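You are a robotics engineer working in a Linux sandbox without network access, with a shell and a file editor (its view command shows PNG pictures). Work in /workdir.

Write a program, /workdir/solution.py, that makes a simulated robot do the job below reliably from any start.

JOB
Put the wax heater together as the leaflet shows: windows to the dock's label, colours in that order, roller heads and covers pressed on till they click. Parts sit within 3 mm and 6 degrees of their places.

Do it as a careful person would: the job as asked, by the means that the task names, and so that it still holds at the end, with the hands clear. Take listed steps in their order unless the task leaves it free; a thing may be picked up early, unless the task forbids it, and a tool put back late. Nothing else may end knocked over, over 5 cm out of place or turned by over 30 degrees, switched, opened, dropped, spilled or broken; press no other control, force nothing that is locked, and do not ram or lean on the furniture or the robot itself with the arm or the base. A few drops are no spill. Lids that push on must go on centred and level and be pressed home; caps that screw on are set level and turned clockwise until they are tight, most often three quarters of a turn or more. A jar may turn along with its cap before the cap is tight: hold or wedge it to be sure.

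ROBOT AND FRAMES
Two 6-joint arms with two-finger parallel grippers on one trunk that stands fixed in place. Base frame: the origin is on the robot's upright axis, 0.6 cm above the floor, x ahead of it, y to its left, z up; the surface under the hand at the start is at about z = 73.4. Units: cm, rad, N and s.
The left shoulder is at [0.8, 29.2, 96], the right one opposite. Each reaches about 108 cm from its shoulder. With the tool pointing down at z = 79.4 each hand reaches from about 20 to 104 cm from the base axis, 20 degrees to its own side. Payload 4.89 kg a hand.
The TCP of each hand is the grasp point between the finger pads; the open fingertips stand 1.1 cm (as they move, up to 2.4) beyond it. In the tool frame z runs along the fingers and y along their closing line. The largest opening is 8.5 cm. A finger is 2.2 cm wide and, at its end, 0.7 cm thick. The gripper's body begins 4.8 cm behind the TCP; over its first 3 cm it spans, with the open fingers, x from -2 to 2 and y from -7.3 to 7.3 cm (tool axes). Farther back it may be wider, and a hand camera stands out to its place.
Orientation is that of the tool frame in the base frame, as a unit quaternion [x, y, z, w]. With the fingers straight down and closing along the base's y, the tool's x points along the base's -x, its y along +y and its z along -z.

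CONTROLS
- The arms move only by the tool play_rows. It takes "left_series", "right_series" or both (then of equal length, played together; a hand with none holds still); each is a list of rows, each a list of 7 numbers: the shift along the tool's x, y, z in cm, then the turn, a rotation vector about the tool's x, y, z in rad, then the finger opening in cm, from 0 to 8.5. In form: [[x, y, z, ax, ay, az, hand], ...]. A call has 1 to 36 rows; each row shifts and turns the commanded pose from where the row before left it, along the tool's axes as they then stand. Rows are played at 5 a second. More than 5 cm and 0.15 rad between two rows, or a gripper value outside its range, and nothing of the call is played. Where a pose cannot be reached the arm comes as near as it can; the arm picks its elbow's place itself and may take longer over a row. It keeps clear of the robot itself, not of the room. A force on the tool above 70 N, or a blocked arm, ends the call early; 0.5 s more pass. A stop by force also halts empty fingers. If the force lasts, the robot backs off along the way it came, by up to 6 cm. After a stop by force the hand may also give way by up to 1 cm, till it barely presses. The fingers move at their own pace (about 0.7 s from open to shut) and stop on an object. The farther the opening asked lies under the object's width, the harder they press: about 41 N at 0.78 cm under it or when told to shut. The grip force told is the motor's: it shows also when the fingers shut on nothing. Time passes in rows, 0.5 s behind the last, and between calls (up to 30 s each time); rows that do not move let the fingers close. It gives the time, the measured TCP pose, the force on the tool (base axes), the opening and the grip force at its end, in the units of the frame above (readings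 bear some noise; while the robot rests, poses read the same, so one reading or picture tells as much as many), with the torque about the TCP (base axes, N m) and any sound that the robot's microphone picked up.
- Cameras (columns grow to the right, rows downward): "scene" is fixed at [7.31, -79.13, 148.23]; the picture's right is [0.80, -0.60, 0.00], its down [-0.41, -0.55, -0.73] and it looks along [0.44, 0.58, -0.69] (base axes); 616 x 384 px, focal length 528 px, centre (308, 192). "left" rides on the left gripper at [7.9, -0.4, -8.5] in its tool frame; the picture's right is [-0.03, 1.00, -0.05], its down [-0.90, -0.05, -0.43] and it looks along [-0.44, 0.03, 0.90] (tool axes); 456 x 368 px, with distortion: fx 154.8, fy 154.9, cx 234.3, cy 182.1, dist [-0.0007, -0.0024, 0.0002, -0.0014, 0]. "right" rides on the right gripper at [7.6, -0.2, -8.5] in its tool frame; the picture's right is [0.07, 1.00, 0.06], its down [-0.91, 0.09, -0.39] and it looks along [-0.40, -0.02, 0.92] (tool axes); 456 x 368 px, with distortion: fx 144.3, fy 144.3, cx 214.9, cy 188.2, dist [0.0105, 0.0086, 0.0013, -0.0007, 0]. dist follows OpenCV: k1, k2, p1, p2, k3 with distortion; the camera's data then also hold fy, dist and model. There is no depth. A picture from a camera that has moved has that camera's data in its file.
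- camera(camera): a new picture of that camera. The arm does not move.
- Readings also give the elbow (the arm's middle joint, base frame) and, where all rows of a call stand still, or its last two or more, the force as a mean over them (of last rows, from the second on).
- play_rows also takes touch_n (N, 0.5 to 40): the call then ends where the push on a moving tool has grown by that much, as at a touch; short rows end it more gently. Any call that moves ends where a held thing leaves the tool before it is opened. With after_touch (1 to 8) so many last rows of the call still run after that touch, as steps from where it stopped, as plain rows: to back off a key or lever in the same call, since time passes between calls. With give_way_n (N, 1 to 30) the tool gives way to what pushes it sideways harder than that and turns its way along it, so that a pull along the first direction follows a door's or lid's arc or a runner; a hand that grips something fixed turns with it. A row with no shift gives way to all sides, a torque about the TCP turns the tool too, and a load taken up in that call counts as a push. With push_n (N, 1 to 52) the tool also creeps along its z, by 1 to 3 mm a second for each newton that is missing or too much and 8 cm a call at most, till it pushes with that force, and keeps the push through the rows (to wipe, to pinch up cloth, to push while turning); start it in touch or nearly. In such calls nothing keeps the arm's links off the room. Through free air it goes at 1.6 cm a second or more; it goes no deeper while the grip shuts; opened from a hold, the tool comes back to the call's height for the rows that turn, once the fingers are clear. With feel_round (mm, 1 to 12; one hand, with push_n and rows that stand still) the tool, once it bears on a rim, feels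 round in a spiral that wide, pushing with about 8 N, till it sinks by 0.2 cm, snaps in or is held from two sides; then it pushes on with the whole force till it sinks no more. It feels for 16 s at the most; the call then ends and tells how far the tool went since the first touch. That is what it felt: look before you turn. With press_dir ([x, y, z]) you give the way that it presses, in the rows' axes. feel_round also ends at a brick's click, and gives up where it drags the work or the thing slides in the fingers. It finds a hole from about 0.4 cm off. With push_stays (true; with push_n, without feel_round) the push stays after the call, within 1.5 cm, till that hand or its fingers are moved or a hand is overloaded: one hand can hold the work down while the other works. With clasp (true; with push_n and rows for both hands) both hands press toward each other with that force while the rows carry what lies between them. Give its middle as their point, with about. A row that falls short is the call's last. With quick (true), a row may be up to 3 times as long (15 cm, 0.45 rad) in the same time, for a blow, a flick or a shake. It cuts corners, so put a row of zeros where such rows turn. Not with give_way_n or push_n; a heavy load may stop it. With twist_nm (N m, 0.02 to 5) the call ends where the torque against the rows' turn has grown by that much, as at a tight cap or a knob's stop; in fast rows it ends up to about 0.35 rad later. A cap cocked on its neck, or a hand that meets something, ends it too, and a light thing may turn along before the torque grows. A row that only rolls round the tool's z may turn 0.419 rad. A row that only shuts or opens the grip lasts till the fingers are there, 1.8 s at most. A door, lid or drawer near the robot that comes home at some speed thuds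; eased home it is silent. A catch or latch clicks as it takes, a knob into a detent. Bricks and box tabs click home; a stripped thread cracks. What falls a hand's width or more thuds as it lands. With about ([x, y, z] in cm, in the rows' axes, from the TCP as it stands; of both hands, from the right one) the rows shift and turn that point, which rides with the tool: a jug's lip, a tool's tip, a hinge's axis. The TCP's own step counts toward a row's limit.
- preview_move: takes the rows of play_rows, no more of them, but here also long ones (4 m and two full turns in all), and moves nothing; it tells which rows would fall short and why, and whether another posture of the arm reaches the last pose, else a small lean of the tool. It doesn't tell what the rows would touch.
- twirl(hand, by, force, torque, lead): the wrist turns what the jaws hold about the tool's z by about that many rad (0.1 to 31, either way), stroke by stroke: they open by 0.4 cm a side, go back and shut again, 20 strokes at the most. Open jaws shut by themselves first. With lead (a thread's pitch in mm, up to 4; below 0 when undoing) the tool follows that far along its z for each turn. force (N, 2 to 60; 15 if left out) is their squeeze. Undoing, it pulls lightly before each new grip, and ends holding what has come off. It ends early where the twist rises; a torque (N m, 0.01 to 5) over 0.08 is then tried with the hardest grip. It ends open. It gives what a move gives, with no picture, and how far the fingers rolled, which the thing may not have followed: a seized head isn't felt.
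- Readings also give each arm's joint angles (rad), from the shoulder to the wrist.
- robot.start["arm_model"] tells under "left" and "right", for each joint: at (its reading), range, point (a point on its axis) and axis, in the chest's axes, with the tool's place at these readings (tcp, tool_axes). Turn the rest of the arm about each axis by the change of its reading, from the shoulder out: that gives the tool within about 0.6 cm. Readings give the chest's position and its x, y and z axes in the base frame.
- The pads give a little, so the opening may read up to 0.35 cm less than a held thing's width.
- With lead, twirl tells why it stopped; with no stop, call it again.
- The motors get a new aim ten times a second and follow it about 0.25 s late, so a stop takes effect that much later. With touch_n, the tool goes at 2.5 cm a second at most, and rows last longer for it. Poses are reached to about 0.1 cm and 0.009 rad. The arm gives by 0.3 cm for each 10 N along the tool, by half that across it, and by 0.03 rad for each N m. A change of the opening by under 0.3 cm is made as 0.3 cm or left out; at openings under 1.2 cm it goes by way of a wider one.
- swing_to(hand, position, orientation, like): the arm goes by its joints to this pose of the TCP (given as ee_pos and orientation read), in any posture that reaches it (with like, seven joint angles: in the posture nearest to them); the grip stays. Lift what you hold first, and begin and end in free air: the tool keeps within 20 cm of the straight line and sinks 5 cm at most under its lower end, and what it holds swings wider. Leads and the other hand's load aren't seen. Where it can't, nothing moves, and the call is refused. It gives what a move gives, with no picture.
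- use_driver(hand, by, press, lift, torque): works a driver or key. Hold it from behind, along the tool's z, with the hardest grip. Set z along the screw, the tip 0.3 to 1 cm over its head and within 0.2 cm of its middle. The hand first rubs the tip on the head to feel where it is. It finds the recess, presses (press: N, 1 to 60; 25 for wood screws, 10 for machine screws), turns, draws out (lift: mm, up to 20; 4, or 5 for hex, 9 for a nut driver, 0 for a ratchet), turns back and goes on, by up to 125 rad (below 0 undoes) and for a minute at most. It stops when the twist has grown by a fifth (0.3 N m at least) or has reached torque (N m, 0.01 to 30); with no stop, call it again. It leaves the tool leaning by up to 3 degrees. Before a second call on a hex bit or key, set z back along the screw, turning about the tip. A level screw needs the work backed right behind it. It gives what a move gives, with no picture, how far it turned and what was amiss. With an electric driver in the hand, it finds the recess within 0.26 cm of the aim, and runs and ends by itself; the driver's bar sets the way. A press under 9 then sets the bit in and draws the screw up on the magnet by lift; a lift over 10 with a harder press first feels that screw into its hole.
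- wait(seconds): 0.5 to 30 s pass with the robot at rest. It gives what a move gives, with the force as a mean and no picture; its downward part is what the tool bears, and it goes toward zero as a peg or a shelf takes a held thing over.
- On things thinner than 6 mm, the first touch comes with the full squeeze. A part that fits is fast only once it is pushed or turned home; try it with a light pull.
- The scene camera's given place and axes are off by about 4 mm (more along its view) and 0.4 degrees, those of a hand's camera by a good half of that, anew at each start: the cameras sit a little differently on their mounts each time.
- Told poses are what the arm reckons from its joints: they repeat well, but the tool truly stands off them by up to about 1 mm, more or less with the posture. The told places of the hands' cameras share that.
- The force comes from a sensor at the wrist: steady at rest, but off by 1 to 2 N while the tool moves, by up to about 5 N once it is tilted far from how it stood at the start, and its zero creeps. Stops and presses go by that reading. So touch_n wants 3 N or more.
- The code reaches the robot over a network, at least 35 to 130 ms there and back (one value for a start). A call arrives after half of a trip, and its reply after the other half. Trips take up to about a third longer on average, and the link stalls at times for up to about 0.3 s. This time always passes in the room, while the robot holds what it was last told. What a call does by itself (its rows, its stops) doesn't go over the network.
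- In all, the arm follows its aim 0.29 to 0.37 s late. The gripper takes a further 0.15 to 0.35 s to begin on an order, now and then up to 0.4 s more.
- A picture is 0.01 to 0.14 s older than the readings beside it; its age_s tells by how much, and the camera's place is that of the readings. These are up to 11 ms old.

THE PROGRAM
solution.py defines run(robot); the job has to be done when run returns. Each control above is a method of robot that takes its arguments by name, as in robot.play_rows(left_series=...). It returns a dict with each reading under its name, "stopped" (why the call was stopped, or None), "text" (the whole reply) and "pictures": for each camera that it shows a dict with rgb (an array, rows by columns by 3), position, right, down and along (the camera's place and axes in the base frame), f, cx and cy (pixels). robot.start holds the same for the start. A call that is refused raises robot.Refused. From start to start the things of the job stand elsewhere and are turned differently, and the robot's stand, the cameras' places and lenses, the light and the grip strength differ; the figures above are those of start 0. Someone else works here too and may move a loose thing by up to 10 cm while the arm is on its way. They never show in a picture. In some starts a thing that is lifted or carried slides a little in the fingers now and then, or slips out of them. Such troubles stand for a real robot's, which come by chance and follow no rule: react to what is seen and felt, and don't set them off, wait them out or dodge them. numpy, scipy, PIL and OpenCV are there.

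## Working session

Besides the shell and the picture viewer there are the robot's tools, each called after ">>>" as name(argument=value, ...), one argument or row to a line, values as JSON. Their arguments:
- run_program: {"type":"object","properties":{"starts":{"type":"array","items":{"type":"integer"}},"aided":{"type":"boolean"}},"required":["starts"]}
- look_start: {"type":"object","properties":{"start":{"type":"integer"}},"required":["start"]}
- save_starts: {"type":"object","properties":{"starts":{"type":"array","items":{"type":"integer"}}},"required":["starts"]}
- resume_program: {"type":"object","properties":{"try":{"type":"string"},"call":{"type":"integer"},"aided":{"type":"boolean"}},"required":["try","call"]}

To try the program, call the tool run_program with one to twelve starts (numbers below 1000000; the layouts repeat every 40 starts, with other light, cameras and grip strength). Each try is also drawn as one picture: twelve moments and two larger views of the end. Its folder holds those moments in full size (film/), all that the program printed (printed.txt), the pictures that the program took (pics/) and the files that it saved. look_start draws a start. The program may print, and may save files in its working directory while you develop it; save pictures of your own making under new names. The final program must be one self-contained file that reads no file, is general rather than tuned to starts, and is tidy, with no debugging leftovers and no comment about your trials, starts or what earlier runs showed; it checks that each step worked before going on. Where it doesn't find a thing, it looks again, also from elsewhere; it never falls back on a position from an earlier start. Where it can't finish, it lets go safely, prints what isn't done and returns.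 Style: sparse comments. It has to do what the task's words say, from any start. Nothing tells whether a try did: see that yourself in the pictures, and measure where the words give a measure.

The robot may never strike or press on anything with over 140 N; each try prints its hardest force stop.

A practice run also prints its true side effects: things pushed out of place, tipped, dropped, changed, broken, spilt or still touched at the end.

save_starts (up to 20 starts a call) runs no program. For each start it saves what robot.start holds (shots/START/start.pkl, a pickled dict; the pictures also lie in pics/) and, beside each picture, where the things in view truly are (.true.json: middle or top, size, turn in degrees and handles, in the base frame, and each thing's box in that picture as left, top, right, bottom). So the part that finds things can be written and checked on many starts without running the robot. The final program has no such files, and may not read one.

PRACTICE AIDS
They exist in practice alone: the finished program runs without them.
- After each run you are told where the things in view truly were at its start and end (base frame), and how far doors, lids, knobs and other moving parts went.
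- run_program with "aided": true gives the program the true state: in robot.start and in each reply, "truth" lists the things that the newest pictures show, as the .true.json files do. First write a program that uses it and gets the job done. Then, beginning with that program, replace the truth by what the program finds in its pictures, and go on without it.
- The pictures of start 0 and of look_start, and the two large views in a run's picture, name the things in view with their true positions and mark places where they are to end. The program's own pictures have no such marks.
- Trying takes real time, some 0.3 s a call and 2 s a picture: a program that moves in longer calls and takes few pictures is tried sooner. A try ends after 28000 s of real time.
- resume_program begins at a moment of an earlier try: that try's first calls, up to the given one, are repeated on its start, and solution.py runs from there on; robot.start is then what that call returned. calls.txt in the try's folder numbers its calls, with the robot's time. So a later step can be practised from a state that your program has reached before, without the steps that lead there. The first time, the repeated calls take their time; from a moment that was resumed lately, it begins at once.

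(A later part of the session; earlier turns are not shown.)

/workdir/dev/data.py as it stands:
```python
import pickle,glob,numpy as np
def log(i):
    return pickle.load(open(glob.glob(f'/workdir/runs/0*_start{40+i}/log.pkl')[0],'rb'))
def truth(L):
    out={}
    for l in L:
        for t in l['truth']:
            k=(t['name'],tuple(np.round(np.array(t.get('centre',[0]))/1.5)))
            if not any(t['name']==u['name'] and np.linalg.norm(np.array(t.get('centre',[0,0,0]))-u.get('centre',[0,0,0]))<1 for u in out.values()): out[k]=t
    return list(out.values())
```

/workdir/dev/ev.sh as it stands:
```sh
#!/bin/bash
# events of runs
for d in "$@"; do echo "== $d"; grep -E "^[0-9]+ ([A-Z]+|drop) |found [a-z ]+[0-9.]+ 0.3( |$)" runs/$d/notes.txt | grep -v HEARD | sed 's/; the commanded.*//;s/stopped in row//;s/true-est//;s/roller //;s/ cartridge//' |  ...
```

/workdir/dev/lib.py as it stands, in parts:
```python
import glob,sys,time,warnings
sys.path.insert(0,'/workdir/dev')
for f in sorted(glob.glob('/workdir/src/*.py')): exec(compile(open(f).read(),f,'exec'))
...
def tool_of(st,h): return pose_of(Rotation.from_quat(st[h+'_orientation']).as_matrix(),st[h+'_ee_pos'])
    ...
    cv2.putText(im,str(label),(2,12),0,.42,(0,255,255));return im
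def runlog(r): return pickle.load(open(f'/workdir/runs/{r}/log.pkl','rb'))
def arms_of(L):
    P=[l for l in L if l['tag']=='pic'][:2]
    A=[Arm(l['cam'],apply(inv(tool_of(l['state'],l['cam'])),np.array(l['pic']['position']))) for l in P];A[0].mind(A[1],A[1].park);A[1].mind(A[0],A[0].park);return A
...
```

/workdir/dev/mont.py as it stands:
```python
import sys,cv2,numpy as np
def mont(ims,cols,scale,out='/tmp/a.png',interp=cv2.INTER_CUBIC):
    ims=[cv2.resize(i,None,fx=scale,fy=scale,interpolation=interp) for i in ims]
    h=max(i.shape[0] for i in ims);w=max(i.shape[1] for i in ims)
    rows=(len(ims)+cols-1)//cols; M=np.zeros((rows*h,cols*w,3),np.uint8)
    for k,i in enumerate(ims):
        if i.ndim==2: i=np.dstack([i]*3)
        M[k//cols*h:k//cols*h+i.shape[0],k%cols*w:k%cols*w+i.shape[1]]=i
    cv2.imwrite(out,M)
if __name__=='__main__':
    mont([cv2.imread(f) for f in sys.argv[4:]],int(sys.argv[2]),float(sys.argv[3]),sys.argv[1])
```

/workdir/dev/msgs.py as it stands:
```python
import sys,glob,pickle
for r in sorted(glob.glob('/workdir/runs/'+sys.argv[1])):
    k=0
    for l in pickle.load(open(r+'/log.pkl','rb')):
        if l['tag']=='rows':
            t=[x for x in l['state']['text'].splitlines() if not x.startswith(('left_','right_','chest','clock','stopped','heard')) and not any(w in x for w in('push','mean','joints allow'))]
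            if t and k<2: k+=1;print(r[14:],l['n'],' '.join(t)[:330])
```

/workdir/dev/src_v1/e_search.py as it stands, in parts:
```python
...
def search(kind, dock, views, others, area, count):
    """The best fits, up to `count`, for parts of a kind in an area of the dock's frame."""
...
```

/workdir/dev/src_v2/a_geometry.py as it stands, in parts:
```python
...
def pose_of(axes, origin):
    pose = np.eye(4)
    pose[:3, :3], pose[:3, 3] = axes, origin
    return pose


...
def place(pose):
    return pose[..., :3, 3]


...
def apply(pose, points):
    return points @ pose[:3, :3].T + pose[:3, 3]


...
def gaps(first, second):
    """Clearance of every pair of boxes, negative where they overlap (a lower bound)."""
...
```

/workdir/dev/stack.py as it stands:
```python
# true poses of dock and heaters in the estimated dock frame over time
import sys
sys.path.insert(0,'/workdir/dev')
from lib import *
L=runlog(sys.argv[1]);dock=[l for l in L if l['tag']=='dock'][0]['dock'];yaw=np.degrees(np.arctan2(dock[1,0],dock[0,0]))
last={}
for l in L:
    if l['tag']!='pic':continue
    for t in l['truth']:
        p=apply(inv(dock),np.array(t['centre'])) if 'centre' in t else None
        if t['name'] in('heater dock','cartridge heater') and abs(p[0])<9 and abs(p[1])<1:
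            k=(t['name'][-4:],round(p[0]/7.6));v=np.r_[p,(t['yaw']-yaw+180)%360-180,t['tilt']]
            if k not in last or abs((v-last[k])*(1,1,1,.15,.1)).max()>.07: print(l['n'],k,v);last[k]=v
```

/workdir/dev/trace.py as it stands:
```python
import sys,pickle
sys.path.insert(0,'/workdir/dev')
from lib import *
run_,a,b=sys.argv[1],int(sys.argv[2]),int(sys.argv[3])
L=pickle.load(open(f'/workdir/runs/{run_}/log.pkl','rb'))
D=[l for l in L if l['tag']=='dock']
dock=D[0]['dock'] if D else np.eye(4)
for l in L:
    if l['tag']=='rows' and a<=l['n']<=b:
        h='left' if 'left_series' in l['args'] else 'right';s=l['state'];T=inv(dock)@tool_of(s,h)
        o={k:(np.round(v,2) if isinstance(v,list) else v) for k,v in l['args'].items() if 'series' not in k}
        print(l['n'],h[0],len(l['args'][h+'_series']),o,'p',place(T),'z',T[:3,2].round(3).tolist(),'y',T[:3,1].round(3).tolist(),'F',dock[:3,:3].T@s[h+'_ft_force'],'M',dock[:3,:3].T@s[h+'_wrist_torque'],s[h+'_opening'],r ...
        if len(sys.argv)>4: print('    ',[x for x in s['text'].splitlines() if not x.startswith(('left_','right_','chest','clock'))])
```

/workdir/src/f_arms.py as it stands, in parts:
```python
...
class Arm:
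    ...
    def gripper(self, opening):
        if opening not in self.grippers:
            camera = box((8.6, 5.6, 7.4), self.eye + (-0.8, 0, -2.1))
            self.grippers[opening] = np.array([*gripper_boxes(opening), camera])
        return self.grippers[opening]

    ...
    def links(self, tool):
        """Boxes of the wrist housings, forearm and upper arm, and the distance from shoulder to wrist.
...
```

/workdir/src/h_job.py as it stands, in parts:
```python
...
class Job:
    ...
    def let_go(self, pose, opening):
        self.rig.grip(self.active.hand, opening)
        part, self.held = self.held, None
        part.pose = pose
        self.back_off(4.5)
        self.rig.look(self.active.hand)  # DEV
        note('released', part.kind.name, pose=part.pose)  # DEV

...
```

>>> run_program(
  starts=[5,10,11,13,14,16,17,19],
  aided=true,
)

```text
start 5: the program ran to its end; ended at 1093 s after 459 calls; force stops 0; side effects: none; picture: runs/018_start5/film.png
truly, at the start (base frame, cm): cartridge heater middle [65.1, 11.6, 81.3], turned -64.0 degrees; yellow wax cartridge middle [69.3, -26.0, 80.4], turned 29.0 degrees; cartridge heater middle [87.5, 40.5, 80.1], turned 92.0 degrees; pink wax cartridge middle [77.3, -17.5, 81.6], turned 78.0 degrees; cartridge heater middle [83.0, 29.8, 81.3], turned -174.0 degrees; green wax cartridge middle [78.8, -26.8, 80.4], turned 38.0 degrees; roller head middle [79.2, 22.7, 77.2], turned 148.0 degrees; dust cover middle [85.5, -16.1, 77.7], turned -112.0 degrees; roller head middle [85.2, -3.5, 77.2], turned -96.0 degrees; dust cover middle [59.6, -23.3, 76.5], turned 170.0 degrees; roller head middle [72.9, 37.4, 77.2], turned -109.0 degrees; dust cover middle [70.0, 24.9, 77.7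], turned 64.0 degrees; black job board middle [75.9, 7.8, 76.5], turned -102.0 degrees; heater dock middle [80.3, 6.9, 77.8], turned -102.0 degrees
truly, at the end (base frame, cm): cartridge heater middle [80.3, 6.9, 82.5], turned -101.0 degrees; yellow wax cartridge middle [81.9, 14.4, 85.2], turned 78.0 degrees; cartridge heater middle [78.9, -0.6, 82.5], turned -102.0 degrees; pink wax cartridge middle [80.3, 6.9, 85.2], turned 79.0 degrees; cartridge heater middle [81.9, 14.3, 82.5], turned -102.0 degrees; green wax cartridge middle [78.9, -0.5, 85.2], turned 78.0 degrees; roller head middle [81.9, 14.4, 91.5], turned 79.0 degrees; dust cover middle [78.9, -0.6, 90.6], turned 77.0 degrees; roller head middle [80.3, 6.9, 91.5], turned 78.0 degrees; dust cover middle [80.3, 6.9, 90.6], turned 78.0 degrees; roller head middle [78.9, -0.5, 91.5], turned 79.0 degrees; dust cover middle [81.9, 14.3, 90.6], turned 78.0 degrees
clock 1093.3 real 1045 cpu 57 245 TROUBLE stopped in row 10 (left hand): the hel

start 10: the program ran to its end; ended at 941 s after 429 calls; force stops 0; side effects: none; picture: runs/018_start10/film.png
truly, at the start (base frame, cm): cartridge heater middle [85.6, 21.6, 81.0], turned 154.0 degrees; yellow wax cartridge middle [82.6, -11.7, 81.3], turned -85.0 degrees; cartridge heater middle [69.4, 13.2, 81.0], turned 16.0 degrees; pink wax cartridge middle [79.2, -21.9, 81.3], turned -107.0 degrees; cartridge heater middle [80.0, 38.0, 79.8], turned -95.0 degrees; green wax cartridge middle [84.0, -20.1, 81.3], turned 88.0 degrees; roller head middle [77.4, 24.5, 76.9], turned 165.0 degrees; dust cover middle [76.5, -13.6, 77.4], turned 162.0 degrees; roller head middle [63.1, 30.9, 76.9], turned 97.0 degrees; dust cover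 middle [64.3, 3.2, 77.4], turned 92.0 degrees; roller head middle [73.0, 34.4, 76.9], turned 54.0 degrees; dust cover middle [65.2, 21.3, 77.4], turned -174.0 degrees
truly, at the end (base frame, cm): cartridge heater middle [82.9, 12.1, 82.2], turned -91.0 degrees; yellow wax cartridge middle [82.9, 12.1, 84.9], turned -91.0 degrees; cartridge heater middle [82.5, -3.1, 82.2], turned -92.0 degrees; pink wax cartridge middle [82.8, 4.4, 84.9], turned -91.0 degrees; cartridge heater middle [82.7, 4.4, 82.2], turned -91.0 degrees; green wax cartridge middle [82.5, -3.1, 84.9], turned 88.0 degrees; roller head middle [82.8, 12.1, 91.2], turned 89.0 degrees; dust cover middle [82.5, -3.1, 90.3], turned 89.0 degrees; roller head middle [82.5, -3.1, 91.2], turned 89.0 degrees; dust cover middle [82.9, 12.1, 90.3], turned 89.0 degrees; roller head middle [82.8, 4.5, 91.2], turned 89.0 degrees; dust cover middle [82.7, 4.4, 90.3], turned 88.0 degrees
clock 941.1 real 915 cpu 46 225 TROUBLE the roller head has been moved

start 11: the program ran to its end; ended at 1169 s after 473 calls; force stops 0; side effects: none; picture: runs/018_start11/film.png
truly, at the start (base frame, cm): cartridge heater middle [56.7, 20.3, 80.2], turned 9.0 degrees; yellow wax cartridge middle [42.6, -36.0, 74.9], turned 173.0 degrees; cartridge heater middle [39.8, 37.9, 79.0], turned -23.0 degrees; pink wax cartridge middle [48.2, -21.5, 80.5], turned 86.0 degrees; cartridge heater middle [47.8, 27.1, 80.2], turned 134.0 degrees; green wax cartridge middle [28.8, -29.7, 79.3], turned 114.0 degrees; roller head middle [35.5, 9.4, 76.1], turned -12.0 degrees; dust cover middle [36.1, -13.6, 76.6], turned 100.0 degrees; roller head middle [30.4, 28.6, 76.1], turned 80.0 degrees; dust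 cover middle [28.9, -7.2, 76.6], turned -144.0 degrees; roller head middle [40.7, 17.6, 76.1], turned 91.0 degrees; dust cover middle [43.6, -14.1, 76.6], turned 94.0 degrees; towel middle [75.9, 37.5, 76.2], its own corners [[86.2, 40.2, 76.0], [81.6, 30.5, 74.0], [82.0, 31.6, 74.6], [70.7, 50.3, 74.8]], 23% lying open; wax heater leaflet middle [76.3, -3.5, 87.0], turned -101.0 degrees; heater dock middle [47.7, 3.1, 76.7], turned -94.0 degrees; black job board middle [43.3, 3.4, 75.4], turned -94.0 degrees
truly, at the end (base frame, cm): cartridge heater middle [47.7, 3.1, 81.4], turned -93.0 degrees; yellow wax cartridge middle [48.3, 10.7, 84.1], turned 86.0 degrees; cartridge heater middle [47.3, -4.5, 81.4], turned -93.0 degrees; pink wax cartridge middle [47.8, 3.1, 84.1], turned 87.0 degrees; cartridge heater middle [48.3, 10.7, 81.4], turned -93.0 degrees; green wax cartridge middle [47.3, -4.5, 84.1], turned 87.0 degrees; roller head middle [47.8, 3.1, 90.4], turned -94.0 degrees; dust cover middle [48.3, 10.7, 89.5], turned 86.0 degrees; roller head middle [48.3, 10.7, 90.4], turned -93.0 degrees; dust cover middle [47.3, -4.5, 89.5], turned 86.0 degrees; roller head middle [47.3, -4.5, 90.4], turned -94.0 degrees; dust cover middle [47.7, 3.1, 89.5], turned 86.0 degrees; pump head middle [53.9, -75.3, 80.5], turned -94.0 degrees
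clock 1169.0 real 1145 cpu 65

start 13: the program ran to its end; ended at 1529 s after 661 calls; force stops 0; side effects: none; picture: runs/018_start13/film.png
truly, at the start (base frame, cm): cartridge heater middle [38.3, 43.1, 80.1], turned 147.0 degrees; yellow wax cartridge middle [46.1, -29.2, 76.0], turned 2.0 degrees; cartridge heater middle [38.0, 33.3, 81.3], turned -98.0 degrees; pink wax cartridge middle [54.8, -14.0, 81.6], turned 93.0 degrees; cartridge heater middle [47.5, 34.5, 81.3], turned -33.0 degrees; green wax cartridge middle [36.6, -2.3, 81.6], turned -1.0 degrees; roller head middle [50.1, 26.9, 77.2], turned -104.0 degrees; dust cover middle [59.8, -2.9, 77.7], turned 170.0 degrees; roller head middle [58.7, 31.4, 77.2], turned -86.0 degrees; dust cover middle [33.8, 13.8, 77.7], turned -64.0 degrees; roller head middle [57.0, 39.6, 77.2], turned 105.0 degrees; dust cover middle [59.1, 18.0, 77.7], turned -79.0 degrees; heater dock middle [51.5, 10.3, 77.8], turned -87.0 degrees; black job board middle [47.0, 10.1, 76.5], turned -87.0 degrees; wax heater leaflet middle [80.1, 9.0, 88.1], turned -97.0 degrees; towel middle [75.4, 47.8, 77.3], its own corners [[85.3, 51.7, 77.1], [81.9, 41.5, 75.1], [82.2, 42.7, 75.7], [68.8, 59.9, 75.9]], 23% lying open
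truly, at the end (base frame, cm): cartridge heater middle [51.1, 17.9, 82.5], turned -87.0 degrees; cartridge heater middle [51.8, 2.7, 82.5], turned -87.0 degrees; pink wax cartridge middle [51.5, 10.3, 85.3], turned 93.0 degrees; cartridge heater middle [51.4, 10.3, 82.5], turned -87.0 degrees; green wax cartridge middle [51.8, 2.7, 85.2], turned 93.0 degrees; roller head middle [51.8, 2.7, 91.5], turned -86.0 degrees; dust cover middle [51.4, 10.3, 90.6], turned 93.0 degrees; roller head middle [51.1, 17.9, 91.5], turned -87.0 degrees; dust cover middle [51.1, 17.9, 90.6], turned 93.0 degrees; roller head middle [51.4, 10.3, 91.5], turned 93.0 degrees; dust cover middle [51.8, 2.7, 90.6], turned 93.0 degrees; pump head middle [66.7, -66.8, 81.6], turned -87.0 degrees
clock 1529.1 real 1413 cpu 82 160 TROUBLE stopped in row 10 (right hand): the he 272 TROUBLE the yellow cartridge has been moved 369 TROUBLE stopped in row 28 (left hand): the hel

start 14: the program ran to its end; ended at 1094 s after 453 calls; force stops 0; side effects: none; picture: runs/018_start14/film.png
truly, at the start (base frame, cm): cartridge heater middle [37.2, 15.2, 79.9], turned 71.0 degrees; yellow wax cartridge middle [43.1, -30.6, 80.2], turned 179.0 degrees; cartridge heater middle [31.5, 26.0, 79.9], turned -56.0 degrees; pink wax cartridge middle [47.4, -25.9, 80.2], turned 85.0 degrees; cartridge heater middle [50.3, 27.4, 79.9], turned 16.0 degrees; green wax cartridge middle [27.8, -9.4, 80.2], turned -98.0 degrees; roller head middle [55.0, -0.3, 75.7], turned 75.0 degrees; dust cover middle [27.5, -32.3, 75.8], turned 148.0 degrees; roller head middle [48.3, 21.4, 75.7], turned -23.0 degrees; dust cover middle [28.8, 1.1, 76.3], turned 141.0 degrees; roller head middle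 [39.2, 32.3, 74.5], turned -49.0 degrees; dust cover middle [28.9, -15.9, 76.3], turned -4.0 degrees; wax heater leaflet middle [73.9, -14.3, 86.6], turned -107.0 degrees; towel middle [76.9, 32.2, 75.8], its own corners [[87.3, 34.6, 75.6], [82.4, 25.1, 73.7], [82.9, 26.1, 74.2], [72.2, 45.2, 74.5]], 23% lying open; heater dock middle [47.7, -1.3, 76.4], turned -95.0 degrees; black job board middle [43.2, -0.9, 75.1], turned -95.0 degrees
truly, at the end (base frame, cm): cartridge heater middle [47.0, -8.9, 81.1], turned -95.0 degrees; yellow wax cartridge middle [48.4, 6.3, 83.8], turned -95.0 degrees; cartridge heater middle [48.3, 6.3, 81.1], turned -95.0 degrees; pink wax cartridge middle [47.7, -1.3, 83.8], turned 85.0 degrees; cartridge heater middle [47.7, -1.3, 81.1], turned -95.0 degrees; green wax cartridge middle [47.0, -8.9, 83.8], turned -95.0 degrees; roller head middle [47.6, -1.3, 90.1], turned 85.0 degrees; dust cover middle [47.0, -8.9, 89.2], turned -95.0 degrees; roller head middle [47.0, -8.9, 90.0], turned -95.0 degrees; dust cover middle [47.7, -1.3, 89.2], turned 84.0 degrees; roller head middle [48.4, 6.3, 90.1], turned 85.0 degrees; dust cover middle [48.3, 6.3, 89.2], turned 85.0 degrees; pump head middle [51.5, -79.8, 80.2], turned -95.0 degrees
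clock 1093.9 real 1046 cpu 54

start 16: the program ran to its end; ended at 1040 s after 442 calls; force stops 0; side effects: none; picture: runs/018_start16/film.png
truly, at the start (base frame, cm): cartridge heater middle [76.8, 21.8, 80.0], turned -102.0 degrees; yellow wax cartridge middle [76.1, -34.6, 79.2], turned -20.0 degrees; cartridge heater middle [86.7, 20.7, 80.0], turned 144.0 degrees; pink wax cartridge middle [71.5, -20.8, 80.4], turned 57.0 degrees; cartridge heater middle [82.2, 32.3, 78.8], turned -102.0 degrees; green wax cartridge middle [84.0, -25.5, 80.4], turned 93.0 degrees; roller head middle [59.5, 3.3, 75.9], turned -100.0 degrees; dust cover middle [88.7, -5.0, 76.4], turned -78.0 degrees; roller head middle [86.7, 8.6, 75.9], turned 71.0 degrees; dust cover middle [61.8, -10.2, 76.4], turned 90.0 degrees; roller head middle [62.8, 12.2, 75.9], turned -74.0 degrees; dust cover middle [93.0, -13.8, 76.4], turned -151.0 degrees; heater dock middle [80.0, -1.3, 76.5], turned -85.0 degrees; black job board middle [75.6, -1.6, 75.2], turned -85.0 degrees
truly, at the end (base frame, cm): cartridge heater middle [80.0, -1.2, 81.2], turned -85.0 degrees; yellow wax cartridge middle [79.5, 6.4, 84.0], turned 94.0 degrees; cartridge heater middle [80.6, -8.8, 81.2], turned -85.0 degrees; pink wax cartridge middle [80.0, -1.2, 84.0], turned 95.0 degrees; cartridge heater middle [79.4, 6.3, 81.2], turned -86.0 degrees; green wax cartridge middle [80.7, -8.8, 84.0], turned 95.0 degrees; roller head middle [80.7, -8.8, 90.2], turned 94.0 degrees; dust cover middle [80.6, -8.8, 89.4], turned 95.0 degrees; roller head middle [79.5, 6.4, 90.2], turned 94.0 degrees; dust cover middle [80.0, -1.2, 89.4], turned 95.0 degrees; roller head middle [80.0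, -1.2, 90.2], turned 95.0 degrees; dust cover middle [79.4, 6.3, 89.4], turned 94.0 degrees
clock 1040.1 real 989 cpu 52

start 17: the program ran to its end; ended at 1130 s after 490 calls; force stops 0; side effects: wax cover0 is still touched; picture: runs/018_start17/film.png
truly, at the start (base frame, cm): cartridge heater middle [55.9, 34.5, 80.3], turned 98.0 degrees; yellow wax cartridge middle [37.6, -27.0, 81.8], turned 77.0 degrees; cartridge heater middle [43.5, 25.9, 81.5], turned 64.0 degrees; pink wax cartridge middle [58.5, -13.3, 81.8], turned 102.0 degrees; cartridge heater middle [51.6, 28.1, 81.5], turned 8.0 degrees; green wax cartridge middle [51.6, -24.1, 81.8], turned 86.0 degrees; roller head middle [60.2, 0.0, 77.3], turned -74.0 degrees; dust cover middle [33.2, 0.6, 77.9], turned 21.0 degrees; roller head middle [46.0, -16.6, 77.3], turned 97.0 degrees; dust cover middle [42.3, 17.3, 77.9], turned -89.0 degrees; roller head middle [61.5, 20.7, 77.3], turned -129.0 degrees; dust cover middle [34.5, 12.4, 77.9], turned -34.0 degrees; heater dock middle [51.7, 0.5, 78.0], turned -95.0 degrees; wax heater leaflet middle [77.7, -7.0, 88.3], turned -87.0 degrees; black job board middle [47.2, 0.9, 76.7], turned -95.0 degrees; towel middle [80.7, 34.2, 77.5], its own corners [[91.0, 36.6, 77.2], [86.3, 27.0, 75.3], [86.7, 28.1, 75.9], [75.9, 47.1, 76.1]], 23% lying open
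truly, at the end (base frame, cm): cartridge heater middle [51.7, 0.5, 82.7], turned -95.0 degrees; yellow wax cartridge middle [52.4, 8.1, 85.4], turned -95.0 degrees; cartridge heater middle [51.0, -7.0, 82.7], turned -95.0 degrees; pink wax cartridge middle [51.7, 0.6, 85.4], turned 85.0 degrees; cartridge heater middle [52.4, 8.1, 82.7], turned -95.0 degrees; green wax cartridge middle [51.1, -7.1, 85.4], turned 85.0 degrees; roller head middle [52.3, 8.1, 91.7], turned 85.0 degrees; dust cover middle [51.1, -7.0, 97.9], turned 85.0 degrees; roller head middle [51.1, -7.1, 91.7], turned 85.0 degrees; dust cover middle [52.4, 8.1, 90.8], turned 85.0 degrees; roller head middle [51.7, 0.6, 91.7], turned -95.0 degrees; dust cover middle [51.7, 0.5, 90.8], turned 85.0 degrees; heater dock middle [51.7, 0.5, 78.0], turned -95.0 degrees; black job board middle [47.2, 0.9, 76.7], turned -95.0 degrees; wax heater leaflet middle [78.2, -7.0, 88.3], turned -86.0 degrees
Stopped: the arm fell short
Not done: cover 3
clock 1129.8 real 1085 cpu 56 215 TROUBLE stopped in row 6 (left hand): the held 458 TROUBLE the arm fell short 462 TROUBLE the arm fell short

start 19: the program ran to its end; ended at 905 s after 398 calls; force stops 0; side effects: wax heater0 is still touched; wax head0 is still touched; picture: runs/018_start19/film.png
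truly, at the start (base frame, cm): cartridge heater middle [51.7, 7.0, 81.2], turned -140.0 degrees; yellow wax cartridge middle [60.5, -25.3, 80.3], turned -169.0 degrees; cartridge heater middle [54.6, 24.2, 81.2], turned -92.0 degrees; pink wax cartridge middle [79.0, -5.6, 81.5], turned 4.0 degrees; cartridge heater middle [78.8, 31.9, 81.2], turned -46.0 degrees; green wax cartridge middle [62.9, -14.8, 81.5], turned -100.0 degrees; roller head middle [85.0, 27.9, 77.0], turned -12.0 degrees; dust cover middle [45.0, -10.1, 77.6], turned 71.0 degrees; roller head middle [53.8, 39.7, 76.1], turned 55.0 degrees; dust cover middle [47.3, -22.9, 77.1], turned 35.0 degrees; roller head middle [64.6, 41.9, 75.8], turned -78.0 degrees; dust cover middle [74.0, -10.4, 77.6], turned -45.0 degrees; heater dock middle [70.5, 5.6, 77.7], turned -103.0 degrees; black job board middle [66.1, 6.6, 76.4], turned -103.0 degrees
truly, at the end (base frame, cm): cartridge heater middle [57.5, 15.2, 77.6], turned -109.0 degrees; yellow wax cartridge middle [54.9, 16.1, 77.6], turned -109.0 degrees; cartridge heater middle [70.5, 5.5, 82.4], turned -103.0 degrees; pink wax cartridge middle [70.5, 5.6, 85.1], turned 76.0 degrees; cartridge heater middle [68.8, -1.9, 82.4], turned -103.0 degrees; green wax cartridge middle [68.8, -1.8, 85.1], turned -103.0 degrees; roller head middle [57.9, 13.3, 82.8], turned 7.0 degrees; dust cover middle [45.1, -10.1, 77.6], turned 71.0 degrees; roller head middle [70.5, 5.6, 91.4], turned 77.0 degrees; dust cover middle [47.3, -23.0, 77.1], turned 35.0 degrees; roller head middle [64.6, 41.9, 75.8], turned -78.0 degrees; dust cover middle [74.1, -10.4, 77.6], turned -45.0 degrees; black job board middle [66.1, 6.6, 76.4], turned -103.0 degrees;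 heater dock middle [70.5, 5.5, 77.7], turned -103.0 degrees; wax heater leaflet middle [98.0, -3.7, 88.0], turned -96.0 degrees
Stopped: the tool met something
Not done: roller head 1, roller head 3, cover 2, cover 1, cover 3
clock 904.9 real 892 cpu 54 113 TROUBLE stopped in row 5 (left hand): the held 329 TROUBLE the roller head does not go into its s 336 TROUBLE stopped in row 12 (right hand): the he
```

```bash
cd /workdir && dev/ev.sh 018_start17 018_start19 | cut -c1-100; awk '$1>=305 && $1<=340' runs/018_start19/notes.txt | grep -vE "found|  over" | sed 's/true-est//;s/roller //' | cut -c1-110; python3 dev/msgs.py '018*' | head -4
```

```text
== 018_start17
55 MOVE head early
215 TROUBLE  6 (left hand): the held thing left the tool
250 MOVE pink 0.25
349 MOVE head 0.25
458 TROUBLE the arm fell short
462 TROUBLE the arm fell short
466 TROUBLE the arm fell short
470 TROUBLE the arm fell short
474 TROUBLE the arm fell short
478 TROUBLE the arm fell short
482 TROUBLE the arm fell short
486 TROUBLE the arm fell short
== 018_start19
92 SLID heater |  [ 0.02 -0.03 -0.09] yaw 0.2 tilt 0/1
113 TROUBLE  5 (left hand): the held thing left the tool
219 SLID green |  [-0.06 -0.13 -0.02] yaw 0.2 tilt 3/2
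291 MOVE head 0.25
323 PECK head -0.55
329 TROUBLE the head does not go into its seat
335 SLID head |  [ 0.08 -0.02  0.04] yaw -0.1 tilt 13/5
336 TROUBLE  12 (right hand): the held thing left the tool
343 TROUBLE the tool met something
352 TROUBLE the tool met something
361 TROUBLE the tool met something
370 TROUBLE the tool met something
379 TROUBLE the tool met something
389 TROUBLE the tool met something
308 inspect head 4 0.58 10.64 |  [-0.06 -0.1  -0.06] yaw 0.3 tilt 90/90
311 hover head 0.59 right x 45 45 2.6 |  [-0.06 -0.1  -0.06] yaw 0.3 tilt 90/90
315 carried head 4.67 0.74 0.3 |  [-0.04  0.05  0.03] yaw 0.1 tilt 1/0
318 across head 2 14 0.73 0.4 |  [-0.12  0.1  -0.04] yaw 0.1 tilt 1/1
320   mouth [-0.08 -0.03  0.71] [-0.7, -0.1, 4.0] False stopped in row 17
321   light [-0.11 -0.08  0.67] [-1.2, -1.7, 19.9] False 
322   press [-0.12 -0.13  0.63] [-1.7, -2.6, 30.8] False 
323   press [-0.06 -0.24 -0.55] [-3.7, -4.9, 38.2] False 
323 PECK head -0.55
329 TROUBLE the head does not go into its seat
332 carried head 4.73 0.71 1.8 |  [-0.17  0.09  0.76] yaw -0.1 tilt 13/0
335 across head 2 13 0.65 3.2 |  [ 0.08 -0.02  0.04] yaw -0.1 tilt 13/5
335 SLID head |  [ 0.08 -0.02  0.04] yaw -0.1 tilt 13/5
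336 TROUBLE stopped in row 12 (right hand): the held thing left the tool; the commanded pose is now the measur
339 carried head 5.17 0.35 0.6 |  [-2.11  0.02  2.23] yaw 14.7 tilt 58/54
018_start17 455 right hand out of reach, approached as far as the arm can: row 17 (row 17: the arm would meet the other arm; short by 1.7 cm and 0.035 rad)
018_start17 456 right hand out of reach, approached as far as the arm can: row 1 (row 1: the arm would meet the other arm; short by 0.7 cm and 0.017 rad)
```

```bash
cd /workdir && python3 dev/stack.py 018_start19 | tail -8; python3 dev/trace.py 018_start19 312 336 | sed 's/ y \[.*\] F / F /; s/.press_dir.*)}//' | cut -c1-150
```

```text
167 ('ater', 1) [ 7.58 -0.04  6.49  0.2   0.  ]
227 ('ater', 1) [ 7.68 -0.02  6.49  0.2   0.  ]
283 ('ater', 0) [0.07 0.04 6.49 0.2  0.  ]
332 ('ater', -1) [-7.62 -0.02 11.99  0.2   0.  ]
332 ('ater', 1) [ 7.58 -0.04  6.49  0.2   0.  ]
334 ('ater', -1) [-7.55  0.1  11.99  0.2   1.  ]
339 ('ater', 1) [7.66 0.08 6.49 0.2  0.  ]
385 ('dock', 0) [0.07 0.04 1.79 0.2  0.  ]
312 r 8 {'touch_n': 7} p [-13.71 -14.12   2.79] z [-0.707, 0.005, -0.707] F [-0.13 -0.34 -0.2 ] M [ 0.03  0.03 -0.01] 6.68 714.4 
313 r 1 {} p [-13.72 -14.11   2.77] z [-0.707, 0.005, -0.707] F [ 0.29 -0.34 -0.1 ] M [ 0.03  0.06 -0.  ] 4.67 716.3 
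314 r 32 {} p [-7.71 -1.51 19.66] z [0.001, 0.707, -0.707] F [ 0.15 -1.09  2.7 ] M [-0.12  0.1   0.05] 4.67 723.5 
316 l 20 {} p [-13.77   5.91  15.03] z [0.758, -0.282, -0.588] F [3.43 2.45 1.  ] M [-0.25  0.38 -0.47] 8.52 728.9 
318 l 20 {} p [-44.42 -39.75  36.1 ] z [-0.0, -0.004, -1.0] F [ 0.22  0.36 -0.9 ] M [-0.05  0.06 -0.  ] 8.52 733.9 
319 r 1 {'touch_n': 5} p [-7.5  -1.58 19.63] z [0.0, 0.705, -0.709] F [-0.07 -1.45  2.5 ] M [-0.07  0.04  0.01] 4.67 735.1 
320 r 17 {'touch_n': 4} p [-7.68 -1.64 17.56] z [-0.007, 0.708, -0.706] F [ 0.26 -0.66  4.  ] M [-0.07  0.12  0.06] 4.67 739.2 stopped in row 17 (righ
321 r 5 {'push_n': 20,  p [-7.71 -1.7  17.52] z [-0.004, 0.719, -0.695] F [ 1.93 -0.78 19.9 ] M [ 0.2  -0.09  0.  ] 4.67 741.0 
322 r 5 {'push_n': 32,  p [-7.72 -1.75 17.48] z [-0.0, 0.726, -0.687] F [ 2.92 -1.06 30.8 ] M [ 0.4  -0.31  0.01] 4.67 742.7 
323 r 5 {'push_n': 44,  p [-7.66 -1.86 16.3 ] z [-0.009, 0.727, -0.686] F [ 5.62 -2.48 38.2 ] M [ 0.3  -0.06  0.05] 4.73 744.5 
324 r 1 {} p [-7.66 -1.83 16.3 ] z [-0.011, 0.724, -0.69] F [ 4.28 -2.49 31.3 ] M [0.29 0.05 0.03] 4.73 745.4 
325 r 1 {} p [-7.63 -1.86 16.31] z [-0.012, 0.723, -0.691] F [ 1.01 -0.38 24.  ] M [0.31 0.13 0.01] 4.73 746.4 
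326 r 1 {} p [-7.65 -1.83 16.32] z [-0.01, 0.718, -0.696] F [ 2.25 -0.4  17.6 ] M [ 0.14  0.18 -0.  ] 4.73 747.3 
327 r 1 {} p [-7.63 -1.85 16.33] z [-0.01, 0.714, -0.701] F [-0.63  0.06 10.9 ] M [0.06 0.28 0.05] 4.73 748.3 
328 r 1 {} p [-7.64 -1.83 16.35] z [-0.011, 0.709, -0.705] F [ 0.06 -1.12  5.3 ] M [0.03 0.28 0.05] 4.73 749.2 
329 r 4 {} p [-7.56 -1.77 18.88] z [-0.005, 0.705, -0.709] F [ 0.15 -1.09 -0.1 ] M [-0.13  0.06  0.02] 4.73 750.8 
330 r 8 {} p [-7.56 -1.76 18.87] z [-0.005, 0.707, -0.708] F [ 0.1  -1.31 -0.1 ] M [-0.11  0.06  0.01] 4.73 753.1 
331 r 4 {} p [-7.59 -1.77 21.83] z [-0.005, 0.707, -0.708] F [ 0.25 -1.48 -0.7 ] M [-0.03  0.09  0.04] 4.73 754.6 
333 l 20 {} p [-13.58   5.56  17.26] z [0.758, -0.283, -0.588] F [4.26 2.44 1.3 ] M [-0.24  0.48 -0.49] 8.52 760.0 
335 l 20 {} p [-44.5  -39.69  36.1 ] z [-0.0, -0.004, -1.0] F [ 0.49  0.11 -0.2 ] M [-0.03  0.08  0.01] 8.52 765.0 
336 r 21 {} p [ -6.46 -10.53   9.98] z [-0.46, 0.39, -0.798] F [-0.88 -4.11  1.8 ] M [ 0.11 -0.    0.03] 5.17 768.5 stopped in row 12 (right hand): th
```

```bash
cd /workdir && cat > dev/heads.py <<'E'
# lateral error of head against neck at first touch, and the sinking
import sys
sys.path.insert(0,'/workdir/dev')
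from lib import *
R=[]
for r in sorted(glob.glob('/workdir/runs/'+sys.argv[1])):
    L=runlog(r[14:]);D=[l for l in L if l['tag']=='dock'][0]['dock'];I=inv(D)
    for i,l in enumerate(L):
        if l['tag']=='carried' and 'head' in l['a'][0] and (I@l['pose'])[2,3]>17:
            pic=[p for p in L[:i] if p['tag']=='pic'][-1];h=pic['cam'];T0=tool_of(pic['state'],h)
            tr=[t for p in L[max(i-3,0):i+30] if p['tag']=='pic' for t in p['truth'] if 'centre' in t]
            hd=min([t for t in pic['truth'] if t['name']=='roller head'],key=lambda t:norm(place(l['pose'])-t['centre']))
            c=min([t for t in tr if 'wax cart' in t['name']],key=lambda t:norm(place(l['pose'])-t['centre']))
            S=[];
            for j in range(i+1,min(i+30,len(L))):
                if L[j]['tag'] in('released','PECK'):break
                if L[j]['tag'].strip() in('mouth','light','press'): S.append(tool_of(L[j-1]['state'],h))
            if len(S)<2: continue
            e=apply(I@S[0]@inv(T0),np.array(hd['centre']))-apply(I,np.array(c['centre']));cp=apply(I,np.array(c['centre']));cp[0]-=7.6*round(cp[0]/7.6)
            R.append((round(S[0][2,3]-S[1][2,3],2),r[15:].replace('start',''),l['n'],*e[:2].round(2),round(e[2]-6.25,2),'neck',*cp[:2].round(2),'sink',*[round(S[0][2,3]-s[2,3],2) for s in S[2:]]))
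R.sort()
for x in R[:12]: print(*x)
E=np.array([[*x[3:6],*x[7:9]] for x in R]);print(len(R));print(np.percentile(E,[2,10,50,90,98],axis=0).T)
E
python3 dev/heads.py '01[678]*'; cat runs/01[45]_start0/printed.txt | cut -c1-130 | head -14
```

```text
0.04 18_19 315 -0.11 -0.06 -4.75 neck -0.02 -0.02 sink 0.08 1.26
0.16 18_17 330 -0.02 0.04 0.64 neck -0.04 0.01 sink 0.7
0.16 18_5 323 0.03 -0.18 0.74 neck 0.02 0.06 sink 0.74
0.17 16_18 263 0.01 -0.17 0.69 neck -0.01 0.01 sink 0.77
0.17 17_4 538 0.05 -0.16 0.67 neck -0.03 0.13 sink 0.36 0.89
0.17 17_4 702 0.12 -0.0 0.7 neck -0.03 -0.02 sink 0.7
0.18 16_2 311 -0.04 0.02 0.65 neck -0.06 0.01 sink 0.41 0.83
0.19 18_16 329 -0.03 -0.11 0.7 neck 0.02 0.08 sink 0.72
0.2 17_4 513 -0.11 -0.1 0.71 neck 0.07 0.0 sink 0.7
0.22 16_3 452 0.04 -0.02 0.7 neck -0.05 -0.02 sink 0.77
0.22 18_13 504 0.08 0.07 0.68 neck -0.01 -0.05 sink 0.72 0.83
0.22 18_17 301 0.07 0.11 0.72 neck -0.11 -0.04 sink 0.69
51
[[-0.13 -0.11  0.    0.09  0.15]
 [-0.18 -0.16 -0.05  0.02  0.07]
 [ 0.53  0.59  0.68  0.74  0.78]
 [-0.11 -0.08  0.    0.07  0.09]
 [-0.04 -0.02  0.05  0.13  0.16]]
right  8.5  180  0.5: 0.1/1.1  -1: 0.2/1.1  -2: 0.3/1.1  -3: 0.5</1.9  -4: 0.5</2.0  -5: 0.5</2.0  -6: 0.8/2.0  -7: 1.0/2.0  -8: 2
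right  8.5  135  0.5: 3.1/4.3  -1: 3.3/4.5  -2: 3.3/4.5  -3: 5.1</6.5  -4: 5.3</6.8  -5: 5.4</6.8  -6: 5.4</6.8  -7: 5.3</6.8  -8:
right  8.5  90  0.5: 4.1/5.1  -1: 4.4/5.6  -2: 4.7/5.6  -3: 5.9</7.3  -4: 6.2/7.6  -5: 6.3/7.6  -6: 6.5/7.6  -7: 6.6/7.6  -8: 6.6/
right  8.5  0  0.5: 0.0/1.1  -1: 0.1/1.1  -2: 0.2/1.1  -3: 0.4</1.9  -4: 0.4/2.0  -5: 0.5/2.0  -6: 0.7</2.0  -7: 1.0/2.0  -8: 9.6<
right  3.0  180  0.5: 0.1/1.1  -1: 0.2/1.1  -2: 0.4</1.9  -3: 0.5</2.0  -4: 0.6</2.0  -5: 0.6</2.0  -6: 0.7/2.0  -7: 0.8/2.0  -8: 
right  3.0  90  0.5: 1.8/2.8  -1: 1.8/2.8  -2: 3.0</4.6  -3: 3.7/5.0  -4: 4.0</5.3  -5: 4.6/5.8  -6: 5.3</6.8  -7: 5.3</6.8  -8: 5
left  5.6  180  0.5: 0.1/1.1  -1: 0.0/1.1  -2: 0.4</1.9  -3: 0.5</1.9  -4: 0.6</2.0  -5: 0.7/2.0  -6: 0.7/2.0  -7: 0.8/2.0  -8: 2.
left  5.6  -135  0.5: 2.2/3.5  -1: 2.3/3.5  -2: 4.0</5.5  -3: 4.0</5.5  -4: 4.4</5.9  -5: 4.5</6.0  -6: 4.8</6.2  -7: 4.7</6.2  -8
left  5.6  -90  0.5: 2.8</4.1  -1: 3.1/4.1  -2: 4.4</5.9  -3: 4.6/5.9  -4: 4.9</6.3  -5: 5.2/6.5  -6: 5.4</6.8  -7: 5.4</6.8  -8: 
left  5.6  0  0.5: -0.1/1.1  -1: 0.0/1.1  -2: 0.5</1.9  -3: 0.4</1.9  -4: 0.8/2.0  -5: 0.5/2.0  -6: 0.6/2.0  -7: 10.0</11.5  -8: 9
left  5.6  45  0.5: 2.1</3.5  -1: 2.4/3.5  -2: 4.0</5.5  -3: 4.0</5.5  -4: 4.4</5.9  -5: 4.4</6.0  -6: 4.8</6.2  -7: 8.2</9.8  -8:
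clock 2033.2 real 1682 cpu 3
(0, 0.25) [-0.01  0.22  0.73] [-0. -1.  2.]  | 20 [0.   0.15 0.56] [ 0. -2. 20.]  | 
(0, -0.25) [-0.01 -0.24  0.84] [ 0. -0.  2.]  | 20 [-0.02 -0.2   0.79] [ 1. -1. 20.]  | 
```

```bash
cd /workdir && cat > /tmp/c.py <<'E'
import sys
sys.path.insert(0,'/workdir/dev')
from lib import *
DE=[];Dk=[]
for r in sorted(glob.glob('/workdir/runs/01[678]*')):
    L=runlog(r[14:]);D=[l for l in L if l['tag']=='dock'][0]['dock']
    t=[t for l in L[:80] if l['tag']=='pic' for t in l['truth'] if t['name']=='heater dock'][0];Dk.append(apply(inv(D),np.array(t['centre'])))
    rows=[l for l in L if l['tag']=='rows'];tags={l['n']:l['tag'].strip() for l in L if l['tag'].startswith('  ')}
    prev=None
    for a,b in zip(rows,rows[1:]):
        h='left' if 'left_series' in b['args'] else 'right';T=tool_of(a['state'],h)
        for q in b['args'][h+'_series']: T=T@pose_of(Rotation.from_rotvec(q[3:6]).as_matrix(),q[:3])
        d=place(tool_of(b['state'],h))-place(T);m=place(T)-place(tool_of(a['state'],h))
        if tags.get(b['n'])=='mouth' and tags.get(a['n'])=='over': DE.append([prev[0][:2],d[:2],prev[1][:2]])
        prev=d,m
DE=np.array(DE);print(len(DE),'over d',DE[:,0].mean(0),DE[:,0].std(0),'mouth d',DE[:,1].mean(0),DE[:,1].std(0),'sum',(DE[:,0]+DE[:,1]).std(0))
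print(np.mean(Dk,0),np.std(Dk,0))
L=runlog('018_start19');print({l['state']['stopped'][28:] for l in L if l['tag']=='rows' and l['state']['stopped'] and l['n'] in(320,336)})
# free sequence
rows=[l for l in L if l['tag']=='rows' and 'left_series' in l['args']][:14];T=tool_of([l for l in L if l['tag']=='pic'][0]['state'],'left')
for b in rows:
    for q in b['args']['left_series']: T=T@pose_of(Rotation.from_rotvec(q[3:6]).as_matrix(),q[:3])
    print(place(tool_of(b['state'],'left'))-place(T),end='')
E
python3 /tmp/c.py
```

```text
245 over d [ 0.01 -0.  ] [0.04 0.04] mouth d [ 0.01 -0.  ] [0.04 0.04] sum [0.06 0.06]
[0.01 0.   1.81] [0.04 0.05 0.05]
{'d): the held thing left the tool; the commanded pose is now the measured one', "d): the force on the tool changed by as much as was asked; the commanded pose now lies on the row's line, as far along as the tool got"}
[-0.04 -0.05 -0.09][-0.02 -0.02 -0.01][-0.03  0.02  0.01][ 0.04 -0.02 -0.04][ 0.02  0.02 -0.03][ 0.05 -0.01  0.01][0.03 0.04 0.  ][ 0.05 -0.02 -0.01][0.04 0.02 0.  ][0.01 0.03 0.02][0.01 0.07 0.03][-0.02  0.08  0.01][-0.04  0.01 -0.09][0.04 0.03 0.03]
```

```bash
cd /workdir && cat > /tmp/d.py <<'E'
import sys
sys.path.insert(0,'/workdir/dev')
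from lib import *
R=[]
N=['pad']*2+['back']*2+['joint']*2+['link']*2+['body','palm','shaft','c1','c2','c3','cam','w3','w2','fore','upper']
for r in sorted(glob.glob('/workdir/runs/018*')):
    L=runlog(r[14:]);A=arms_of(L)
    for i,l in enumerate(L):
        if (l['tag']=='across' and l['a'][1]==2) or (r.endswith('17') and l['tag']=='rows' and l['n'] in(455,457)):
            s=l['state'] if l['tag']=='rows' else [p for p in L[:i] if p['tag']=='pic'][-1]['state']
            B=[np.array([*tool_of(s,a.hand)@a.gripper(min(8.5,round(s[a.hand+'_opening'],1))),*a.links(tool_of(s,a.hand))[0]]) for a in A]
            G=gaps(*B);k=np.unravel_index(G.argmin(),G.shape);G2=G[15:,15:];k2=np.unravel_index(G2.argmin(),G2.shape)
            R.append((round(G2.min(),1),N[15+k2[0]],N[15+k2[1]],round(G.min(),1),N[k[0]],N[k[1]],round(min(G[15:].min(),G[:,15:].min()),1),r[-2:],l['n'],l['tag']))
for x in sorted(R)[:4]+sorted(R,key=lambda x:x[3])[:5]+sorted(R,key=lambda x:x[6])[:4]+[x for x in R if x[-1]=='rows']:print(*x)
E
python3 /tmp/d.py; python3 dev/trace.py 018_start17 453 463 | sed 's/ y \[.*\] F / F /; s/M \[.*\]//' | cut -c1-110
```

```text
0.0 w3 upper -0.3 shaft upper -0.3 17 457 rows
0.0 w3 upper -0.2 shaft upper -0.2 17 455 rows
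1.4 w3 upper 0.1 shaft upper 0.1 17 405 across
1.6 w2 upper 1.6 w2 upper 1.6 11 121 across
0.0 w3 upper -0.3 shaft upper -0.3 17 457 rows
0.0 w3 upper -0.2 shaft upper -0.2 17 455 rows
1.4 w3 upper 0.1 shaft upper 0.1 17 405 across
1.6 w2 upper 1.6 w2 upper 1.6 11 121 across
8.5 w2 w3 1.8 link joint 6.0 17 167 across
0.0 w3 upper -0.3 shaft upper -0.3 17 457 rows
0.0 w3 upper -0.2 shaft upper -0.2 17 455 rows
1.4 w3 upper 0.1 shaft upper 0.1 17 405 across
1.6 w2 upper 1.6 w2 upper 1.6 11 121 across
0.0 w3 upper -0.2 shaft upper -0.2 17 455 rows
0.0 w3 upper -0.3 shaft upper -0.3 17 457 rows
453 l 33 {} p [ 7.53 -1.04 24.14] z [-0.001, 0.707, -0.707] F [ 0.45 -1.67  0.3 ]  5.6 1081.6 
455 r 20 {} p [ 8.81  6.58 24.65] z [0.537, -0.451, -0.713] F [-1.47  0.78  1.9 ]  8.53 1086.3 
456 r 5 {} p [ 8.86  6.6  24.67] z [0.537, -0.451, -0.713] F [-1.32  1.29  0.9 ]  8.53 1087.3 
457 r 5 {} p [ 8.85  6.6  24.68] z [0.537, -0.451, -0.713] F [-1.21  1.2   1.4 ]  8.53 1088.2 
458 r 19 {} p [ 8.87  6.59 27.99] z [0.537, -0.451, -0.713] F [-2.12  1.32  1.2 ]  8.53 1089.6 
459 l 8 {} p [ 7.56 -0.94 24.17] z [-0.001, 0.707, -0.707] F [ 0.34 -1.58  0.4 ]  5.6 1091.9 
460 l 4 {} p [ 7.56 -0.94 24.17] z [-0.001, 0.707, -0.707] F [ 0.36 -1.88  0.6 ]  5.6 1092.8 
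461 l 4 {} p [ 7.56 -0.94 24.17] z [-0.001, 0.707, -0.707] F [ 0.25 -1.69  0.6 ]  5.6 1093.7 
462 l 4 {} p [ 7.56 -0.94 24.17] z [-0.001, 0.707, -0.707] F [ 0.45 -1.67  0.5 ]  5.6 1094.6 
463 l 8 {} p [ 7.56 -0.94 24.17] z [-0.001, 0.707, -0.707] F [ 0.35 -1.68  0.5 ]  5.6 1096.9 
```

```bash
cd /workdir && cat > dev/across.py <<'E'
import sys,glob,re
import numpy as np
np.set_printoptions(precision=2,suppress=True)
E={}
err=lambda l:np.array(re.search(r'true-est \[(.*?)\]',l).group(1).split(),float)
for f in sorted(glob.glob('/workdir/runs/'+sys.argv[1]+'/notes.txt')):
    Ls=[l.replace('roller ','') for l in open(f).read().splitlines()]
    for i,l in enumerate(Ls):
        if ' across ' in l and 'true-est' in l and 'true-est' in Ls[i-1]:
            w=l.split('|')[0].split();k=w[-5];a,b=err(Ls[i-1]),err(l);own=float(Ls[i-1].split('|')[0].split()[-1]);sl='SLID' in Ls[i+1]
            E.setdefault(k,[]).append((np.linalg.norm(a),np.linalg.norm(b),float(w[-2]),own,float(w[-1])))
            if sl or np.linalg.norm(a)>.22 or np.linalg.norm(b)>.22: print(f.split('/')[-2][1:].replace('start',''),w[0],k,'own',own,'both',*w[-4:],a,b,'SLID'*sl)
for k,e in E.items(): print(k,len(e),'plan/fit err, share, own, both',*np.percentile(e,[50,90,100],axis=0))
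E
python3 dev/across.py '018*'
```

```text
18_10 120 heater own 0.9 both 2 24 0.79 1.0 [ 0.06  0.03 -0.06] [ 0.02  0.18 -0.02] SLID
18_10 346 cover own 0.5 both 2 14 0.63 0.6 [ 0.17  0.02 -0.14] [ 0.01 -0.05 -0.1 ] 
18_13 137 heater own 1.8 both 2 24 0.76 1.6 [-0.01 -0.13 -0.25] [-0.02  0.07 -0.02] SLID
18_13 251 cartridge own 1.0 both 2 14 0.64 0.5 [-0.05  0.21  0.09] [-0.07  0.07  0.06] 
18_13 337 cartridge own 1.0 both 2 14 0.71 0.6 [ 0.03  0.16 -0.17] [-0.02  0.08  0.01] 
18_13 415 head own 0.4 both 2 13 0.62 0.4 [-0.05  0.08  0.09] [-0.25  0.15  0.05] 
18_17 138 heater own 0.6 both 2 24 0.76 0.6 [ 0.03  0.02 -0.26] [ 0.04 -0.02 -0.04] 
18_17 277 cartridge own 0.6 both 2 15 0.71 0.8 [-0.03  0.06 -0.24] [-0.05  0.08 -0.05] 
18_19 92 heater own 2.1 both 2 24 0.73 1.8 [-0.01  0.01 -0.67] [ 0.02 -0.03 -0.09] SLID
18_19 219 cartridge own 2.0 both 2 18 0.78 2.6 [ 0.03  0.24 -0.42] [-0.06 -0.13 -0.02] SLID
18_19 335 head own 1.8 both 2 13 0.65 3.2 [-0.17  0.09  0.76] [ 0.08 -0.02  0.04] SLID
18_19 342 head own 0.6 both 2 14 0.34 0.4 [-2.11  0.02  2.23] [-2.17  0.09  2.22] 
18_19 351 head own 0.3 both 2 14 0.36 0.3 [-0.34 -1.25  2.73] [-0.29 -1.2   2.64] 
18_19 360 head own 0.3 both 2 14 0.39 0.3 [-0.31 -1.28  2.73] [-0.36 -1.26  2.68] 
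18_19 369 head own 0.5 both 2 14 0.38 0.3 [-0.32 -1.3   2.71] [-0.37 -1.31  2.64] 
18_19 378 head own 0.4 both 2 14 0.43 0.2 [-0.27 -1.23  2.64] [-0.27 -1.26  2.54] 
18_19 388 head own 0.5 both 2 14 0.43 0.4 [-0.3  -1.31  2.76] [-0.39 -1.29  2.73] Traceback (most recent call last):
  File "/workdir/dev/across.py", line 10, in <module>
    w=l.split('|')[0].split();k=w[-5];a,b=err(Ls[i-1]),err(l);own=float(Ls[i-1].split('|')[0].split()[-1]);sl='SLID' in Ls[i+1]
                                                                                                                        ~~^^^^^
IndexError: list index out of range
```

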